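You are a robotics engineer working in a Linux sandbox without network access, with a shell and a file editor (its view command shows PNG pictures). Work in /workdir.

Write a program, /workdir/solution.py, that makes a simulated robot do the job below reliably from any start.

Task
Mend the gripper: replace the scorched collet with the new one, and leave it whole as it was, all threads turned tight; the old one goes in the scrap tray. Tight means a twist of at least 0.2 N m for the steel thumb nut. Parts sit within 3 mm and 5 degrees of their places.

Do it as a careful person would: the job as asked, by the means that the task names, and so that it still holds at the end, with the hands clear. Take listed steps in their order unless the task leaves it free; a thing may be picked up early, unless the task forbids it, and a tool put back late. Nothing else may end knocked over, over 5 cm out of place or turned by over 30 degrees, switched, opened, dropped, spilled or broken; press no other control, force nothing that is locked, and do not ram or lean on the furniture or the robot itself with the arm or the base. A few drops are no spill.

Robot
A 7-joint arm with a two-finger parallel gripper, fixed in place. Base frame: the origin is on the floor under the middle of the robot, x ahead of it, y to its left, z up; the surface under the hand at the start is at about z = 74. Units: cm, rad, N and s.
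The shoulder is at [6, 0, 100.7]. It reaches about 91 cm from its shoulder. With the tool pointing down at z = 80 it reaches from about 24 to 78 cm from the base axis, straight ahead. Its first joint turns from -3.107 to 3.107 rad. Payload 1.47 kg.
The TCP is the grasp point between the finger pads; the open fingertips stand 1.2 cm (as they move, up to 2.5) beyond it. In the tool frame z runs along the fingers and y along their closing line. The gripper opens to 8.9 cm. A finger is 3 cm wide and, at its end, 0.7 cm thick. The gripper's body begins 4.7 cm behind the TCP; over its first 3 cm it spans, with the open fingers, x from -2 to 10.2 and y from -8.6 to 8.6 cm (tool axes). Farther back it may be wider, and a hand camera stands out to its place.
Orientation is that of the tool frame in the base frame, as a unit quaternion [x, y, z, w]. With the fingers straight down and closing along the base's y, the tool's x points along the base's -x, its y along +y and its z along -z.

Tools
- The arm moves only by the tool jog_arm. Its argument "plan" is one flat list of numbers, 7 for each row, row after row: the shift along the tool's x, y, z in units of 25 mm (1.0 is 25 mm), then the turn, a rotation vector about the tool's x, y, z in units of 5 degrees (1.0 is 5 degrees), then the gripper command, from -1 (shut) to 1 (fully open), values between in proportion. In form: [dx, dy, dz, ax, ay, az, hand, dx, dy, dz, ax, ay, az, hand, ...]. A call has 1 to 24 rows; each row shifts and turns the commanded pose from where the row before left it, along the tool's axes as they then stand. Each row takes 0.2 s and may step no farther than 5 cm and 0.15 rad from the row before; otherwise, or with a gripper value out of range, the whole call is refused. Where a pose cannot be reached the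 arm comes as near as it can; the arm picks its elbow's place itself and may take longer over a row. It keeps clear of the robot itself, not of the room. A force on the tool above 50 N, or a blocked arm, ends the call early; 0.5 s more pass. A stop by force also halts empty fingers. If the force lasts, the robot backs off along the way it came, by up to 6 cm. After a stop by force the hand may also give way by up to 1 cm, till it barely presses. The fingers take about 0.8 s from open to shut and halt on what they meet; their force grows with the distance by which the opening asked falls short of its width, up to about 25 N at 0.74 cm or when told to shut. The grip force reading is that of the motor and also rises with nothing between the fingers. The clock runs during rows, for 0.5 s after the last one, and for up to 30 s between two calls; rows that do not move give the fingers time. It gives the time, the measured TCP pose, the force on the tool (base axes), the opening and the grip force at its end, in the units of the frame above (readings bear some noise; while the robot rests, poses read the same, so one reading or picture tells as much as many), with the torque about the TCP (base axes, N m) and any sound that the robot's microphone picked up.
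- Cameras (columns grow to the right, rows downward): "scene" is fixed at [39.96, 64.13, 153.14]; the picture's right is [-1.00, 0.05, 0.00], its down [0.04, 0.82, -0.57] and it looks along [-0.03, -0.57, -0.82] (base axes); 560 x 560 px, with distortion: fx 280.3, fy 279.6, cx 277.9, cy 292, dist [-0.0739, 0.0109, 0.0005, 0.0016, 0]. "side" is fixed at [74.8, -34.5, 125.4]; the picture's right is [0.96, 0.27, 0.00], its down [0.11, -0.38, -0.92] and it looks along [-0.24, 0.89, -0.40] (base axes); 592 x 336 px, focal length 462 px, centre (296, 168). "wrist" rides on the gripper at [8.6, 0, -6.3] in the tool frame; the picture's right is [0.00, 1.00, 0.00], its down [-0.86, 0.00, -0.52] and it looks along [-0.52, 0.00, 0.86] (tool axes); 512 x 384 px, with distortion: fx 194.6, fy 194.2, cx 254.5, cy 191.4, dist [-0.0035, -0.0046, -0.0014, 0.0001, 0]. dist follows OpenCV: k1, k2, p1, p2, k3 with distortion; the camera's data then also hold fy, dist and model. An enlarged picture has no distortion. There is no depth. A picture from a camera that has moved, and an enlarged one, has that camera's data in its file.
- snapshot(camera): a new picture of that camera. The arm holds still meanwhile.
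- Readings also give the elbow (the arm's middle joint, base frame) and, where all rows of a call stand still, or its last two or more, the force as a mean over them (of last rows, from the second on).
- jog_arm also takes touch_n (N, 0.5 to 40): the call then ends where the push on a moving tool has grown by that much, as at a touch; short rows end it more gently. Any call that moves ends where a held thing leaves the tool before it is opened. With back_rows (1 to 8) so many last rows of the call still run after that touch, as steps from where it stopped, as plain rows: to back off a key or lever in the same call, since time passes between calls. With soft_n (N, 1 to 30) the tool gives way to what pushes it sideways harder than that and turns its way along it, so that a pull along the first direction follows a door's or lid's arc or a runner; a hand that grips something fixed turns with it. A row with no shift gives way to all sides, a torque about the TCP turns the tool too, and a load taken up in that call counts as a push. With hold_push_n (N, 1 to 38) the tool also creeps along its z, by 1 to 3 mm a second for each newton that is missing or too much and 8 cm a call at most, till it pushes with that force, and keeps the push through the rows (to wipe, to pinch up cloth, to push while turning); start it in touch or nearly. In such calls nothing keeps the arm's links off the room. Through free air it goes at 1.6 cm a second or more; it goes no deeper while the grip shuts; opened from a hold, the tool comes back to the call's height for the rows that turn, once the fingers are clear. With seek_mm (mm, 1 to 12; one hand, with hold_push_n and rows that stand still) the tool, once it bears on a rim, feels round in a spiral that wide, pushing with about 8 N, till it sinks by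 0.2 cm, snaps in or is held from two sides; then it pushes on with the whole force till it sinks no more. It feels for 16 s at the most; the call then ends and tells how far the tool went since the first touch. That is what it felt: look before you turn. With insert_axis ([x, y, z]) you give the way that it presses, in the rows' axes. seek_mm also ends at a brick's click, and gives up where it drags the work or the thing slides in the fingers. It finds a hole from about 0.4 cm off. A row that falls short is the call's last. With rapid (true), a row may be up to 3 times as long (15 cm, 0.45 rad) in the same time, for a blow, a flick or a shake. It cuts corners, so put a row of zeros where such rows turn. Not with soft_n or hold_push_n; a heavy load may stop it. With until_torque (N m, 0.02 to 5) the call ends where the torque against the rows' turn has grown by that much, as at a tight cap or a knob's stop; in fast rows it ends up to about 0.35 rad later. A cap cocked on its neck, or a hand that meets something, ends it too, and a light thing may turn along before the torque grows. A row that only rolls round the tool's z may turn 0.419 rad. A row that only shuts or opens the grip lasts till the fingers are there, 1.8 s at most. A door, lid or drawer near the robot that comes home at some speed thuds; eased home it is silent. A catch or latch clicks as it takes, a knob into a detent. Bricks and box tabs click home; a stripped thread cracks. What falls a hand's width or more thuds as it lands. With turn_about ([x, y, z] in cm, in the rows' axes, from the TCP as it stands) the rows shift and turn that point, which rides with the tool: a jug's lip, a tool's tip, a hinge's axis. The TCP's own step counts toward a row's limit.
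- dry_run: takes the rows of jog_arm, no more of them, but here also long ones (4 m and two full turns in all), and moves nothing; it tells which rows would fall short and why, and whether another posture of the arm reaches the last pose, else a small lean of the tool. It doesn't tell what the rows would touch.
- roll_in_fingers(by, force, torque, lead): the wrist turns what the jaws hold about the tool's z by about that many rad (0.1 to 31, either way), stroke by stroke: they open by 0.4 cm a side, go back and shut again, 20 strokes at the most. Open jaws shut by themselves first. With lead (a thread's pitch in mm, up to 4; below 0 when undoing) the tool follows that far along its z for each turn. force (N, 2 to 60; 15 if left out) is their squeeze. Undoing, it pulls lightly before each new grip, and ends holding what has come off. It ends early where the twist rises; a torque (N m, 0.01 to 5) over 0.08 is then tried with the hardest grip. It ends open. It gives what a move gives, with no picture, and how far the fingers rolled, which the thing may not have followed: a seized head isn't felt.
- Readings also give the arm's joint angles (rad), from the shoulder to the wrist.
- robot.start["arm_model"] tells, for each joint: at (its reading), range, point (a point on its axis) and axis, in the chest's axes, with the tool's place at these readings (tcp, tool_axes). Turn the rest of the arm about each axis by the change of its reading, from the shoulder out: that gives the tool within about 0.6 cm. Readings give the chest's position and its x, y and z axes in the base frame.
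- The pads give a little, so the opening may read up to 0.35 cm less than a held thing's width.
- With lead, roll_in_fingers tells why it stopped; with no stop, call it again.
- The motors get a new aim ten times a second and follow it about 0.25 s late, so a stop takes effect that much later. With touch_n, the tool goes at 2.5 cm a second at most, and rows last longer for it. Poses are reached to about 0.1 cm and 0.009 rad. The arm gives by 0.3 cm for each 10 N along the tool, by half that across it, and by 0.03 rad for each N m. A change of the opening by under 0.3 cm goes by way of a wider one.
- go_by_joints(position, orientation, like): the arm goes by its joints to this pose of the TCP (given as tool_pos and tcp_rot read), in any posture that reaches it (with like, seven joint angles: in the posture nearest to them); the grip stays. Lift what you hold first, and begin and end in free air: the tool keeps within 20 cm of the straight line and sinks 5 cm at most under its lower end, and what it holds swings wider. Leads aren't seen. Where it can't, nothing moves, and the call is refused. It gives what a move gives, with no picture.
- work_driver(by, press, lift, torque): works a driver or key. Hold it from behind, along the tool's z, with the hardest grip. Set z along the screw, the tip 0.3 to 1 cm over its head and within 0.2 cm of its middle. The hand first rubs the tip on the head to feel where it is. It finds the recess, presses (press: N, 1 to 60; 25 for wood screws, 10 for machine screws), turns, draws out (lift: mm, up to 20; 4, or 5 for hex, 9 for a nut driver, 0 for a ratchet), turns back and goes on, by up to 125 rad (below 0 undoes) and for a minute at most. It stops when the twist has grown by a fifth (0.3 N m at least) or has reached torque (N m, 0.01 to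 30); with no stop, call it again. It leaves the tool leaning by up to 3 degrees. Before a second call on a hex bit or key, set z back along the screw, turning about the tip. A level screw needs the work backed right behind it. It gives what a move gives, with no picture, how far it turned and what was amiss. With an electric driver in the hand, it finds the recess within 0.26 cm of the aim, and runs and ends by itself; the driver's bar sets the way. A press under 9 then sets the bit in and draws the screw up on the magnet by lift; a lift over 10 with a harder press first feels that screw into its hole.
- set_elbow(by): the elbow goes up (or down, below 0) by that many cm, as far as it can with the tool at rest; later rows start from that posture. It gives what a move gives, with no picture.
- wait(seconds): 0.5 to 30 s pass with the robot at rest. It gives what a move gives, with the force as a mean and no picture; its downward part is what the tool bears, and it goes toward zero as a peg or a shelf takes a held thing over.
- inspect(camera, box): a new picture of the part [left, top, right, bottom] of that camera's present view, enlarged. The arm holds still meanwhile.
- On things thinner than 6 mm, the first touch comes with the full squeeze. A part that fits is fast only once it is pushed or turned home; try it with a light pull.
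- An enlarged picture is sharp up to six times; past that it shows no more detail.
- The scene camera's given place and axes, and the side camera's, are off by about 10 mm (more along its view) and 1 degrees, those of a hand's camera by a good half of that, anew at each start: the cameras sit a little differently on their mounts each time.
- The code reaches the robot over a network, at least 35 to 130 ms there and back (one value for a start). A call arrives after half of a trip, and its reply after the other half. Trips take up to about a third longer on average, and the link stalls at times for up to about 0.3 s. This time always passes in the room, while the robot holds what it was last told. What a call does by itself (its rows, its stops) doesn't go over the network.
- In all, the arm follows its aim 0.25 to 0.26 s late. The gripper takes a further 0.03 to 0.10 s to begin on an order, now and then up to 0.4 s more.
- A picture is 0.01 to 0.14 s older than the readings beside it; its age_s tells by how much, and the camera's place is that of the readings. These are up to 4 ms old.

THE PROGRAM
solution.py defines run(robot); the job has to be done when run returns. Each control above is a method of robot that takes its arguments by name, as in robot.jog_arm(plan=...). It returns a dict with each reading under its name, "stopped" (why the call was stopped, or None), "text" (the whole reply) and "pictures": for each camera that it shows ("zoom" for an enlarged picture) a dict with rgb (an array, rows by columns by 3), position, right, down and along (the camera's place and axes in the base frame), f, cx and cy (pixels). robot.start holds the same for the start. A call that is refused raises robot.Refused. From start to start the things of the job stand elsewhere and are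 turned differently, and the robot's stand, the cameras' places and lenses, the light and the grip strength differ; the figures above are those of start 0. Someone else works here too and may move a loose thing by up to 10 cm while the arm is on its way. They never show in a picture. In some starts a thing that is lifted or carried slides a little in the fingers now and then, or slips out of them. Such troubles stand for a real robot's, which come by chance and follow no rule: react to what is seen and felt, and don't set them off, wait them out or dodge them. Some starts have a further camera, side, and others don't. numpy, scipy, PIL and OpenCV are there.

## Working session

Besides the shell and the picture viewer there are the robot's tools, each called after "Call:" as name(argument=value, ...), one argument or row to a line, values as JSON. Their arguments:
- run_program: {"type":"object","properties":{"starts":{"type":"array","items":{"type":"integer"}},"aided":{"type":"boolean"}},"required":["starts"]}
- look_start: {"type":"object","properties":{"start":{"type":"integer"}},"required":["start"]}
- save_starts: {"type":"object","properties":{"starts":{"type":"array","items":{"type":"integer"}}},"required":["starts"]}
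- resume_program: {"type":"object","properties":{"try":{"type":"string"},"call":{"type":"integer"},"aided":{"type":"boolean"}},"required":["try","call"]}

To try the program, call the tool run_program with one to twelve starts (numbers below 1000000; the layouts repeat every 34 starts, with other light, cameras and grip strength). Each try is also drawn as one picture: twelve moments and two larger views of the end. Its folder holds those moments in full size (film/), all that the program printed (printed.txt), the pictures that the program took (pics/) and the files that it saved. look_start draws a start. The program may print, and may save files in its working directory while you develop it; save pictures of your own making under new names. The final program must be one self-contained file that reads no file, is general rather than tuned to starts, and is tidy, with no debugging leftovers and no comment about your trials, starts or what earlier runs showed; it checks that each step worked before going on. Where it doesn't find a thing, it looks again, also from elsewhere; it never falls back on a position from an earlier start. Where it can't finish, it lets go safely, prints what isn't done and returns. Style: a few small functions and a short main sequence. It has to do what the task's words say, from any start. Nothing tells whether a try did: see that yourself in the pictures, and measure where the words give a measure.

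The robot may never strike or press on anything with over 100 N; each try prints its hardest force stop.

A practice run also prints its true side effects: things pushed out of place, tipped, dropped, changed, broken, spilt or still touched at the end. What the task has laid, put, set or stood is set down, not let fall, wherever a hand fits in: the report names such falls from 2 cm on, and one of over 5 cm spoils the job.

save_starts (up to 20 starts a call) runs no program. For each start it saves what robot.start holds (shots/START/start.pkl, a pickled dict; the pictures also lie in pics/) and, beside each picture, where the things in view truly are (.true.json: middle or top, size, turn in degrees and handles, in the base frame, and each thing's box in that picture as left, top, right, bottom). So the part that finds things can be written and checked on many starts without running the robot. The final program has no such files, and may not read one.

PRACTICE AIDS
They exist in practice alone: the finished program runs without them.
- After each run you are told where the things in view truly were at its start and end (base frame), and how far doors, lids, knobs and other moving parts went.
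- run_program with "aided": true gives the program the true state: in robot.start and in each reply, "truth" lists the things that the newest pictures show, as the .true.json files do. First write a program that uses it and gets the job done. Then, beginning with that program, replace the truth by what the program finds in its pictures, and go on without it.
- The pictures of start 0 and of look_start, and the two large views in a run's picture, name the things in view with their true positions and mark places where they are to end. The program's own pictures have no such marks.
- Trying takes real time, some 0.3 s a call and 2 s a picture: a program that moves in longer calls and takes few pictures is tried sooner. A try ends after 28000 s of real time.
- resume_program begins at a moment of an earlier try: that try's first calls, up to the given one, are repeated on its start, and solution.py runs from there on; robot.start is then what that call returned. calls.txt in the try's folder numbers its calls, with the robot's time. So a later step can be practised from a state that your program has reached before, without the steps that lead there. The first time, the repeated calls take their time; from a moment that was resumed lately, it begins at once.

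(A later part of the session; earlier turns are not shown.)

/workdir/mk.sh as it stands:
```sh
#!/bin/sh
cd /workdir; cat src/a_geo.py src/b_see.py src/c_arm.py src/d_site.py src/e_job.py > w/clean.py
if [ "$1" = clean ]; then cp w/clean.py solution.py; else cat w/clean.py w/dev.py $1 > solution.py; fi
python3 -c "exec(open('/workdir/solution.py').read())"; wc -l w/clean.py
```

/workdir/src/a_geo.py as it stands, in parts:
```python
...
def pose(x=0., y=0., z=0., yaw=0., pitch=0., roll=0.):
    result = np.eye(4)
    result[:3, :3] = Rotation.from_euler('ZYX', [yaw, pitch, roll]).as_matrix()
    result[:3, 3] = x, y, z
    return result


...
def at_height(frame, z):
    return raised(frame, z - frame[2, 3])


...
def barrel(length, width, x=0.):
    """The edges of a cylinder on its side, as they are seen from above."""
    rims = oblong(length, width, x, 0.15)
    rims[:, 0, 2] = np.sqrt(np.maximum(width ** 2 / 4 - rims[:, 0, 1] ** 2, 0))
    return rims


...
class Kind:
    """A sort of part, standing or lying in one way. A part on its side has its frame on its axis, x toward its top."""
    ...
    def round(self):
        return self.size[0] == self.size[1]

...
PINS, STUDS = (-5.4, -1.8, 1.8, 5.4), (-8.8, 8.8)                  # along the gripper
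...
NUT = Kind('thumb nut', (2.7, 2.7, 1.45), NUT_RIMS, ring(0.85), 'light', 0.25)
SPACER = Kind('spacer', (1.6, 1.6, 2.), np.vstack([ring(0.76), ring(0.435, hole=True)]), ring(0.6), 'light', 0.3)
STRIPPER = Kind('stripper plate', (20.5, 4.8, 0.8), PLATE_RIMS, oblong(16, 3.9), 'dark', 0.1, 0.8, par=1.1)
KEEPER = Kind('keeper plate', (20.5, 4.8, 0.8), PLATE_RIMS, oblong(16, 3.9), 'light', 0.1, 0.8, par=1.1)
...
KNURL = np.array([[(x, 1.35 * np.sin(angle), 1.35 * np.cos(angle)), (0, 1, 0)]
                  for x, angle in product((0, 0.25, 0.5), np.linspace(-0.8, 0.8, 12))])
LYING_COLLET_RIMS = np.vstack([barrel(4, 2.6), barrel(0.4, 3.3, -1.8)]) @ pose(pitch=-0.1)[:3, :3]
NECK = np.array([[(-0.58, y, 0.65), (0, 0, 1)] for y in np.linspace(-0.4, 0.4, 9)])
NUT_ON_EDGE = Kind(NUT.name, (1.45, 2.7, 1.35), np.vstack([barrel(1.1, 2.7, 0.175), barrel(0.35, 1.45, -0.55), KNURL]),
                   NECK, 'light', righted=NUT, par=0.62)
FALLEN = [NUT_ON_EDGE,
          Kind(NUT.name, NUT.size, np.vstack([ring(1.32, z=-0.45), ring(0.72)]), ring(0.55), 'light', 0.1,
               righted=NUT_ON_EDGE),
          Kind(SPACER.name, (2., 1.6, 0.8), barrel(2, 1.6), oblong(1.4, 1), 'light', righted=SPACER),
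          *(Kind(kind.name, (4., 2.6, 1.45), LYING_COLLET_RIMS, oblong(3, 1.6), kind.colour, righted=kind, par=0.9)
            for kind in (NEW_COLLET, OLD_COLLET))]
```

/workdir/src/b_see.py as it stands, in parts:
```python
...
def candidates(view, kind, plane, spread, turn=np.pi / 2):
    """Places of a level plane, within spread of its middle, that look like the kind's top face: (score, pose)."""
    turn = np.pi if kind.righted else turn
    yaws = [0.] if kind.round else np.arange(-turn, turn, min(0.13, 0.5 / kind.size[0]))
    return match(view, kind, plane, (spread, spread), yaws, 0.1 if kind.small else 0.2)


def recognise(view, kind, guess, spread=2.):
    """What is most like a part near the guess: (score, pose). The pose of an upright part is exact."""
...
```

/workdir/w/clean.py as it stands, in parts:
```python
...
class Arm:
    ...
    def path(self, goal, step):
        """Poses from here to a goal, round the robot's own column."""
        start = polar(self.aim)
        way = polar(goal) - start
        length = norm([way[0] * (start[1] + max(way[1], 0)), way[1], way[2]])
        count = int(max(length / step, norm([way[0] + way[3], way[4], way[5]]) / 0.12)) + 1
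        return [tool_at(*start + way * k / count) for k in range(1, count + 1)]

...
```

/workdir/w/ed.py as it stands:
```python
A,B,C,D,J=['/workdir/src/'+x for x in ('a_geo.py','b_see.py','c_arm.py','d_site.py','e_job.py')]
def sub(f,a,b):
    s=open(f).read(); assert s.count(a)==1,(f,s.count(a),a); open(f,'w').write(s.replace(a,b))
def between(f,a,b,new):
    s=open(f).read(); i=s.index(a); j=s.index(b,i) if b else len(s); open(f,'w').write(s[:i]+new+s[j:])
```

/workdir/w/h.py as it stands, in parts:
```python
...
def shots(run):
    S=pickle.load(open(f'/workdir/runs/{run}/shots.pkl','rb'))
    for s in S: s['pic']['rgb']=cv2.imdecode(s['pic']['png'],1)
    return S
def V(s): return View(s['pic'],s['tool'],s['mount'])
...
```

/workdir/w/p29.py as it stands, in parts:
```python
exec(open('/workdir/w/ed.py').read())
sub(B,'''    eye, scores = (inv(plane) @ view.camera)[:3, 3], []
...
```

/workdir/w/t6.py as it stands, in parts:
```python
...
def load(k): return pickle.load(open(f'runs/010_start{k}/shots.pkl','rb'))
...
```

```bash
cd /workdir && python3 - <<'E'
exec(open('/workdir/w/ed.py').read())
sub(A,"""product((0, 0.25, 0.5), np.linspace(-0.8, 0.8, 12))])""","""product(np.linspace(-0.15, 0.5, 4), np.linspace(-0.9, 0.9, 14))])""")
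sub(A,"""LYING_COLLET_RIMS = np.vstack([barrel(4, 2.6), barrel(0.4, 3.3, -1.8)]) @ pose(pitch=-0.1)[:3, :3]
NECK = np.array([[(-0.58, y, 0.65), (0, 0, 1)] for y in np.linspace(-0.4, 0.4, 9)])
NUT_ON_EDGE = Kind(NUT.name, (1.45, 2.7, 1.35), np.vstack([barrel(1.1, 2.7, 0.175), barrel(0.35, 1.45, -0.55), KNURL]),
                   NECK, 'light', righted=NUT, par=0.62)""","""NECK = np.array([[(-0.58, y, 0.65), (0, 0, 1)] for y in np.linspace(-0.4, 0.4, 9)])
LYING_COLLET_RIMS = np.vstack([barrel(4, 2.6), barrel(0.4, 3.3, -1.8)]) @ pose(pitch=-0.1)[:3, :3]
NUT_ON_EDGE = Kind(NUT.name, (1.45, 2.7, 1.35), np.vstack([barrel(1.1, 2.7, 0.175), KNURL]), NECK, 'light',
                   righted=NUT, par=0.68)""")
E
./mk.sh clean; cat > w/ds9.py <<'E'
exec(open('/workdir/w/h.py').read())
import os
n=0
for d in sorted(glob.glob('runs/02[5-9]_start*')+glob.glob('runs/035_start*')):
    if not os.path.exists(d+'/shots.pkl'): continue
    for i,s in enumerate(pickle.load(open(d+'/shots.pkl','rb'))):
        if 'guesses' in s.get('tag','') and s['truth']:
            near=[t for t in s['truth'] if 'centre' in t and 'nut' in t['name'] and 60<t['tilt']<120 and abs(np.array(t['centre'][:2])-s['place'][:2,3]).max()<13]
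            if not near or n>25: continue
            n+=1
            s['pic']['rgb']=cv2.imdecode(s['pic']['png'],1); v=V(s)
            c=candidates(v,NUT_ON_EDGE,at_height(s['place'],75.35),16)
            print(d,i,' '.join('%.2f%s'%(sc,'*'*any(norm(t['centre'][:2]-p[:2,3])<1 for t in near)) for sc,p in c),flush=True)
E
cat > w/ds10.py <<'E'
exec(open('/workdir/w/h.py').read())
S=pickle.load(open('w/close.pkl','rb'))
from collections import defaultdict
R=defaultdict(list)
for s in S:
    near=[t for t in s['truth'] if 'centre' in t and norm(np.array(t['centre'][:2])-s['place'][:2,3])<2]
    if len(near)!=1: continue
    t=near[0]; tilt=round(t['tilt']/45)*45
    k={('steel thumb nut',0):NUT,('steel thumb nut',180):FALLEN[1],('white spacer',0):SPACER,('white spacer',180):SPACER,('silver keeper plate',0):KEEPER,('silver keeper plate',180):KEEPER,('white spacer',90):FALLEN[2],('black stripper plate',0):STRIPPER}.get((t['name'],tilt))
    if k is None: continue
    s['pic']['rgb']=cv2.imdecode(s['pic']['png'],1); v=V(s); del s['pic']['rgb']
    f=pose(*t['centre'],np.radians(t['yaw']))@pose(z=k.size[2]/2) if k is not FALLEN[2] and tilt!=180 else pose(*t['centre'][:2],t['centre'][2]+k.size[2]/2*(k is not FALLEN[2]),np.radians(t['yaw']))
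    if k in (STRIPPER,KEEPER) and len(R['holes'+k.name])<25:
        R['holes'+k.name].append((max(recognise(v,kk,f@pose(x,0,kk.size[2]),1)[0] for x in PINS[1:3] for kk in (NUT,FALLEN[1],SPACER)),s['id']))
    if k is not STRIPPER: R[t['name'],tilt].append((recognise(v,k,f)[0],s['id']))
for k,v in R.items(): print(k,len(v),np.percentile([a for a,b in v],[0,2,10,50,100]),[b for a,b in sorted(v)[:3]])
E
python3 w/ds9.py > w/o5.txt & python3 w/ds10.py; wait; cat w/o5.txt
```

```text
1074 w/clean.py
('steel thumb nut', 180) 31 [0.73 0.74 0.75 0.79 0.89] ['035_start14:104', '031_start228:46', '035_start14:26']
('steel thumb nut', 0) 213 [0.9  0.92 0.94 0.96 0.98] ['035_start21:54', '026_start104:44', '026_start104:41']
holesstripper plate 25 [0.   0.   0.   0.   0.12] ['025_start1:24', '025_start1:25', '025_start1:56']
holeskeeper plate 25 [0.09 0.1  0.12 0.14 0.41] ['025_start25:94', '025_start29:29', '025_start1:39']
('silver keeper plate', 180) 5 [0.79 0.8  0.81 0.84 0.86] ['025_start1:37', '025_start1:40', '025_start1:39']
('white spacer', 0) 188 [0.73 0.86 0.9  0.95 0.98] ['035_start19:31', '026_start110:49', '028_start185:29']
('white spacer', 90) 82 [0.68 0.71 0.78 0.86 0.92] ['035_start0:92', '035_start1:92', '035_start1:43']
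('silver keeper plate', 0) 73 [0.62 0.76 0.79 0.83 0.9 ] ['025_start33:28', '026_start106:23', '031_start236:25']
('white spacer', 180) 33 [0.88 0.89 0.91 0.95 0.98] ['035_start6:26', '031_start228:36', '035_start12:88']
runs/025_start32 73 0.79* 0.55 0.49 0.48 0.45 0.45
runs/035_start19 26 0.71* 0.69 0.51 0.48 0.48 0.48
runs/035_start19 32 0.81* 0.69 0.51 0.50 0.49 0.49
runs/035_start19 75 0.80* 0.70 0.41 0.32 0.31 0.29
runs/035_start26 60 0.75* 0.53 0.43 0.39 0.34 0.34
runs/035_start26 109 0.85 0.80* 0.53 0.50 0.47 0.46
runs/035_start26 112 0.77* 0.57 0.36 0.34 0.33 0.32
runs/035_start31 47 0.76* 0.37 0.35 0.32 0.32 0.30
runs/035_start31 50 0.86* 0.42 0.34 0.31 0.24 0.24
runs/035_start31 51 0.78* 0.51 0.40 0.38 0.38 0.38
runs/035_start31 53 0.39 0.32 0.32 0.28 0.25 0.25
runs/035_start7 36 0.99* 0.58 0.49 0.46 0.44 0.44
runs/035_start7 38 0.89* 0.67 0.54 0.49 0.47 0.46
```

```bash
cd /workdir && cat w/x6.py && ./mk.sh w/x6.py
```

```text
# ---- parts pushed against walls
import random
SEED, CYCLES = 1, 9
def _true(job, part, near):
    job.arm.look(near, 14)
    c = [t for t in _T['truth'] if part.kind.name in t['name'] and 'centre' in t and t['centre'][2] < 80]
    c = [t for t in c if all(norm(np.array(t['centre'][:2]) - p.place[:2, 3]) > 0.5 for p in job.parts if p is not part)]
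    return min(c, key=lambda t: norm(np.array(t['centre'][:2]) - near[:2, 3])) if c else None
def _cycle(job, part, rnd):
    arm = job.arm
    for _ in range(500):
        name, fr, size = rnd.choice([('tray', at_height(job.tray.place, job.fixture[2, 3]), (13, 10))] * 2 + [('base', job.fixture, (23, 10.4))])
        k = rnd.randrange(4)
        wall = fr @ pose(yaw=k * np.pi / 2) @ pose(size[k % 2] / 2, rnd.uniform(-1, 1) * (size[1 - k % 2] / 2 - 1))
        pts = apply(wall, np.array([[x, y, 0] for x in (3.5, 6, 9.5) for y in (-1.5, 1.5)]))
        if (job.ground(pts, part, 1.5) < job.fixture[2, 3] + 0.1).all() and all(34 < polar(wall @ pose(x))[1] < 65 for x in (0, 9)) and not job.bench.crowding(pts[4:]): break
    else: return
    tilt = rnd.choice([0, -1.1, -1.1, -1.1])
    def drop():
        spot = wall @ pose(4, 0, part.kind.size[2])
        ways = [p @ pose(pitch=tilt) for p in all_round(spot) if abs(polar(p)[3]) < 1.3]
        part.place = spot
        ways = sorted(ways, key=lambda p: -job.room(raised(p, 1.2) @ inv(job.grip), part))[:8]
        job.haul(raised(rnd.choice(ways), 1.2))
        arm.feel(BENCH - 2, 0.3)
        if tilt: arm.rise(arm.z + 0.5)
        job.release(spot)
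    job.carry(part, drop)
    t = _true(job, part, part.place)
    if t:
        x, y, _ = apply(inv(wall), np.array(t['centre']))
        if 0 < x < 6 and abs(y) < 3:
            thin = 1.45 if 'nut' in part.kind.name and 40 < t['tilt'] < 140 else 3.0 if 'collet' in part.kind.name else 2.7 if 'nut' in part.kind.name else 1.6
            def tool(x):
                p = wall @ pose(x + 1.5, y, 0.35 + fingertip(0.9))
                return min([p @ DOWN, p @ pose(yaw=np.pi) @ DOWN], key=lambda q: -job.room(q, part))
            a, b = tool(x + 2.6), tool(thin - 0.15); a[:3, :3] = b[:3, :3]
            arm.jaws(0.9); arm.travel(raised(a, 3)); arm.feel(a[2, 3], 0.3); arm.move(b, 0.2, touch_n=5); arm.move(pose(*0.5 * wall[:3, 0]) @ arm.aim); arm.rise(SAFE_Z); arm.jaws(4)
            part.place = wall @ pose(1.3, y, part.kind.size[2]); job.find(job.tray)
            t = _true(job, part, part.place)
    n = len(_SHOTS) - 1; t0 = _T['t']; _W['takes'] = []
    desc = '%s at %s%d shot %d %s' % (part.kind.name, name, k, n, t and (apply(inv(wall), np.array(t['centre'])).round(1).tolist(), t['tilt'], round(t['yaw'] - np.degrees(heading(wall))) % 360))
    log('WALLCASE', desc)
    def put():
        if polar(arm.tool)[4] < -0.01: job.park(); raise Missed('again')
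        job.park()
    try: job.carry(part, put); res = 'ok'
    except Trouble as e: res = 'FAILED %s' % e; job.let_go()
    log('WALL', desc, res, 'in %.0f s' % (_T['t'] - t0), _W['takes'])
    return res
_W = dict(takes=[])
_take6 = Job.take
def _take7(self, part):
    try: r = _take6(self, part)
    except Missed as e: _W['takes'].append('%.2f %s' % (polar(self.tried[-1])[4], str(e)[-12:])); raise
    _W['takes'].append(round(float(r), 2)); return r
Job.take = _take7
def _main(robot):
    job = Job(robot); job.survey()
    rnd = random.Random(int(abs(job.arm.mount).sum() * 1e6) + SEED)
    for part in job.stack[::-1][:4]: job.carry(part, job.park)
    pool = [job.stack[-1], job.stack[-2], job.stack[2], job.stack[2], job.new]
    for _ in range(CYCLES):
        if not pool or _T['t'] > 3200: break
        part = rnd.choice(pool)
        try: res = _cycle(job, part, rnd)
        except Trouble as e: log('WALL harness trouble', e); res = 'x'; job.let_go()
        if res not in (None, 'ok'): pool = [p for p in pool if p is not part]
    job.withdraw()
_run = _main
1074 w/clean.py
```

Call:
run_program(
  starts=[1,3,14,19,26,31],
  aided=true,
)

```text
start 1: the program ran to its end; ended at 1771 s after 859 calls; force stops 0; side effects: none; picture: runs/036_start1/film.png
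truly, at the start (base frame, cm): collet middle [60.5, -9.6, 81.8], turned -90.0 degrees; new collet middle [71.0, -11.0, 76.0], turned 139.0 degrees; collet middle [60.5, -16.8, 81.8], turned -90.0 degrees; collet middle [60.5, -20.4, 81.8], turned -90.0 degrees; silver keeper plate middle [60.5, -15.0, 80.6], turned -90.0 degrees; black stripper plate middle [60.5, -15.0, 83.4], turned -90.0 degrees; white spacer middle [60.5, -6.2, 82.0], turned -90.0 degrees; steel thumb nut middle [60.5, -6.2, 84.5], turned -90.0 degrees; steel thumb nut middle [60.5, -23.8, 84.5], turned -90.0 degrees; scorched collet middle [60.5, -13.2, 81.8], turned -90.0 degrees; scrap top [62.1, 6.3, 74.4], turned -100.0 degrees
truly, at the end (base frame, cm):

start 3: the program ran to its end; ended at 2156 s after 1017 calls; force stops 0; side effects: none; picture: runs/036_start3/film.png
truly, at the start (base frame, cm): collet middle [60.5, -19.6, 81.8], turned -90.0 degrees; new collet middle [54.6, -47.9, 76.0], turned -165.0 degrees; collet middle [60.5, -26.8, 81.8], turned -90.0 degrees; collet middle [60.5, -30.4, 81.8], turned -90.0 degrees; silver keeper plate middle [60.5, -25.0, 80.6], turned -90.0 degrees; black stripper plate middle [60.5, -25.0, 83.4], turned -90.0 degrees; white spacer middle [60.5, -33.8, 82.0], turned -90.0 degrees; steel thumb nut middle [60.5, -16.2, 84.5], turned -90.0 degrees; steel thumb nut middle [60.5, -33.8, 84.5], turned -90.0 degrees; scorched collet middle [60.5, -23.2, 81.8], turned -90.0 degrees; scrap top [69.7, 2.1, 74.4], turned -99.0 degrees
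truly, at the end (base frame, cm):

start 14: the program ran to its end; ended at 1808 s after 872 calls; force stops 0; side effects: none; picture: runs/036_start14/film.png
truly, at the start (base frame, cm): collet middle [60.2, 32.5, 81.8], turned -45.0 degrees; new collet middle [84.3, 13.2, 76.0], turned 47.0 degrees; collet middle [65.3, 27.4, 81.8], turned -45.0 degrees; collet middle [67.8, 24.8, 81.8], turned -45.0 degrees; silver keeper plate middle [64.0, 28.6, 80.6], turned -45.0 degrees; black stripper plate middle [64.0, 28.6, 83.4], turned -45.0 degrees; white spacer middle [57.8, 34.9, 82.0], turned -45.0 degrees; steel thumb nut middle [57.8, 34.9, 84.5], turned -45.0 degrees; steel thumb nut middle [70.2, 22.4, 84.5], turned -45.0 degrees; scorched collet middle [62.7, 29.9, 81.8], turned -45.0 degrees; scrap top [45.3, 42.8, 74.4], turned -82.0 degrees
truly, at the end (base frame, cm): collet middle [60.2, 32.5, 81.8], turned -45.0 degrees; new collet middle [24.0, 38.3, 76.0], turned 55.0 degrees; collet middle [65.3, 27.4, 81.8], turned -45.0 degrees; collet middle [67.8, 24.8, 81.8], turned -45.0 degrees; silver keeper plate middle [64.0, 28.6, 80.6], turned -45.0 degrees; black stripper plate middle [35.5, 25.5, 74.4], turned -45.0 degrees; white spacer middle [57.8, 34.9, 82.0], turned -45.0 degrees; white spacer middle [59.2, 8.8, 75.0], turned 122.0 degrees; steel thumb nut middle [50.9, 10.0, 74.7], turned -147.0 degrees; steel thumb nut middle [29.4, 44.2, 74.7], turned -120.0 degrees; scorched collet middle [62.7, 29.9, 81.8], turned -45.0 degrees; scrap top [45.6, 44.2, 74.4], turned -83.0 degrees

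start 19: the program ran to its end; ended at 1973 s after 954 calls; force stops 0; side effects: none; picture: runs/036_start19/film.png
truly, at the start (base frame, cm): collet middle [19.6, 60.5, 81.8], turned 0.0 degrees; new collet middle [45.0, 53.2, 76.0], turned 135.0 degrees; collet middle [26.8, 60.5, 81.8], turned 0.0 degrees; collet middle [30.4, 60.5, 81.8], turned 0.0 degrees; silver keeper plate middle [25.0, 60.5, 80.6], turned 0.0 degrees; black stripper plate middle [25.0, 60.5, 83.4], turned 0.0 degrees; white spacer middle [33.8, 60.5, 82.0], turned 0.0 degrees; steel thumb nut middle [16.2, 60.5, 84.5], turned 0.0 degrees; steel thumb nut middle [33.8, 60.5, 84.5], turned 0.0 degrees; scorched collet middle [23.2, 60.5, 81.8], turned 0.0 degrees; scrap top [1.9, 61.0, 74.4], turned -1.0 degrees
truly, at the end (base frame, cm): collet middle [19.6, 60.6, 81.8], turned 0.0 degrees; new collet middle [34.0, 42.4, 76.0], turned -78.0 degrees; collet middle [26.8, 60.5, 81.8], turned 0.0 degrees; collet middle [30.4, 60.5, 81.8], turned 0.0 degrees; silver keeper plate middle [25.0, 60.5, 80.6], turned 0.0 degrees; black stripper plate middle [4.0, 38.1, 74.4], turned 0.0 degrees; white spacer middle [16.2, 60.5, 82.0], turned 0.0 degrees; white spacer middle [-1.5, 48.0, 75.0], turned 94.0 degrees; steel thumb nut middle [26.1, 38.0, 74.7], turned -130.0 degrees; steel thumb nut middle [-10.5, 49.1, 74.7], turned -97.0 degrees; scorched collet middle [23.2, 60.5, 81.8], turned 0.0 degrees; scrap top [3.2, 61.5, 74.4], turned 1.0 degrees; scrap tray middle [3.2, 61.5, 75.5], turned 1.0 degrees

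start 26: the program crashed; ended at 1112 s after 542 calls; force stops 0; side effects: cg collet2 is still touched; picture: runs/036_start26/film.png
truly, at the start (base frame, cm): collet middle [53.1, 46.6, 81.8], turned -45.0 degrees; new collet middle [80.8, 37.4, 76.0], turned 28.0 degrees; collet middle [58.2, 41.5, 81.8], turned -45.0 degrees; collet middle [60.7, 39.0, 81.8], turned -45.0 degrees; silver keeper plate middle [56.9, 42.8, 80.6], turned -45.0 degrees; black stripper plate middle [56.9, 42.8, 83.4], turned -45.0 degrees; white spacer middle [50.7, 49.0, 82.0], turned -45.0 degrees; steel thumb nut middle [50.7, 49.0, 84.5], turned -45.0 degrees; steel thumb nut middle [63.1, 36.6, 84.5], turned -45.0 degrees; scorched collet middle [55.6, 44.1, 81.8], turned -45.0 degrees; scrap top [43.0, 61.6, 74.4], turned -71.0 degrees
truly, at the end (base frame, cm): collet middle [53.2, 46.6, 81.8], turned -46.0 degrees; new collet middle [80.7, 37.4, 94.3], turned 28.0 degrees; collet middle [58.2, 41.6, 81.8], turned -44.0 degrees; collet middle [60.8, 39.0, 81.8], turned -45.0 degrees; silver keeper plate middle [56.9, 42.8, 80.6], turned -45.0 degrees; black stripper plate middle [20.2, 56.3, 74.4], turned -45.0 degrees; white spacer middle [50.7, 49.0, 82.0], turned -45.0 degrees; white spacer middle [17.4, 44.9, 75.0], turned 43.0 degrees; steel thumb nut middle [30.8, 36.3, 74.7], turned -137.0 degrees; steel thumb nut middle [49.2, 18.1, 74.7], turned -120.0 degrees; scorched collet middle [55.7, 44.1, 81.8], turned -45.0 degrees; scrap top [43.1, 61.6, 74.4], turned -71.0 degrees; leaflet middle [75.8, 68.0, 87.3], turned -42.0 degrees; torch middle [116.0, 33.9, 76.2], turned -60.0 degrees
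Traceback (most recent call last):
  File "solution.py", line 1156, in run
    try: _run(robot)
         ~~~~^^^^^^^
  File "solution.py", line 1226, in _main
    try: res = _cycle(job, part, rnd)
               ~~~~~~^^^^^^^^^^^^^^^^
  File "solution.py", line 1188, in _cycle
    job.carry(part, drop)
    ~~~~~~~~~^^^^^^^^^^^^
  File "solution.py", line 1122, in g
    try: r = f(*a, **k)
             ~^^^^^^^^^
  File "solution.py", line 835, in carry
    return put()
  File "solution.py", line 1184, in drop
    job.haul(raised(rnd.choice(ways), 1.2))
    ~~~~~~~~^^^^^^^^^^^^^^^^^^^^^^^^^^^^^^^
  File "solution.py", line 1122, in g
    try: r = f(*a, **k)
             ~^^^^^^^^^
  File "solution.py", line 879, in haul
    arm.move(at_height(stop, z), 2.5)
    ~~~~~~~~^^^^^^^^^^^^^^^^^^^^^^^^^
  File "solution.py", line 444, in move
    return self.follow(self.path(goal, step) + [goal] * rest, **stops)
           ~~~~~~~~~~~^^^^^^^^^^^^^^^^^^^^^^^^^^^^^^^^^^^^^^^^^^^^^^^^
  File "solution.py", line 425, in follow
    reply = self.robot.jog_arm(plan=np.ravel(rows).round(5).tolist(), **stops)
Refused: row 9 steps farther than a row can; nothing moved

start 31: the program ran to its end; ended at 1939 s after 976 calls; force stops 0; side effects: none; picture: runs/036_start31/film.png
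truly, at the start (base frame, cm): collet middle [53.1, 39.5, 81.8], turned -45.0 degrees; new collet middle [40.9, 38.2, 76.0], turned -100.0 degrees; collet middle [58.2, 34.4, 81.8], turned -45.0 degrees; collet middle [60.7, 31.9, 81.8], turned -45.0 degrees; silver keeper plate middle [56.9, 35.7, 80.6], turned -45.0 degrees; black stripper plate middle [56.9, 35.7, 83.4], turned -45.0 degrees; white spacer middle [50.7, 41.9, 82.0], turned -45.0 degrees; white spacer middle [63.1, 29.5, 82.0], turned -45.0 degrees; steel thumb nut middle [50.7, 41.9, 84.5], turned -45.0 degrees; steel thumb nut middle [63.1, 29.5, 84.5], turned -45.0 degrees; scorched collet middle [55.6, 37.0, 81.8], turned -45.0 degrees; scrap top [32.2, 54.7, 74.4], turned -27.0 degrees
truly, at the end (base frame, cm): collet middle [53.2, 39.6, 81.8], turned -45.0 degrees; new collet middle [57.0, 11.0, 76.0], turned 88.0 degrees; collet middle [58.2, 34.4, 81.8], turned -45.0 degrees; collet middle [60.7, 31.9, 81.8], turned -45.0 degrees; silver keeper plate middle [56.9, 35.7, 80.6], turned -45.0 degrees; black stripper plate middle [41.4, 19.3, 74.4], turned -45.0 degrees; white spacer middle [50.7, 41.9, 82.0], turned -45.0 degrees; white spacer middle [51.4, 3.9, 75.0], turned 132.0 degrees; steel thumb nut middle [25.4, 37.5, 74.7], turned -99.0 degrees; steel thumb nut middle [16.7, 45.7, 74.7], turned -46.0 degrees; scorched collet middle [55.7, 37.0, 81.8], turned -45.0 degrees; scrap top [33.1, 54.6, 74.4], turned -26.0 degrees; scrap tray middle [33.1, 54.6, 75.5], turned -26.0 degrees
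```

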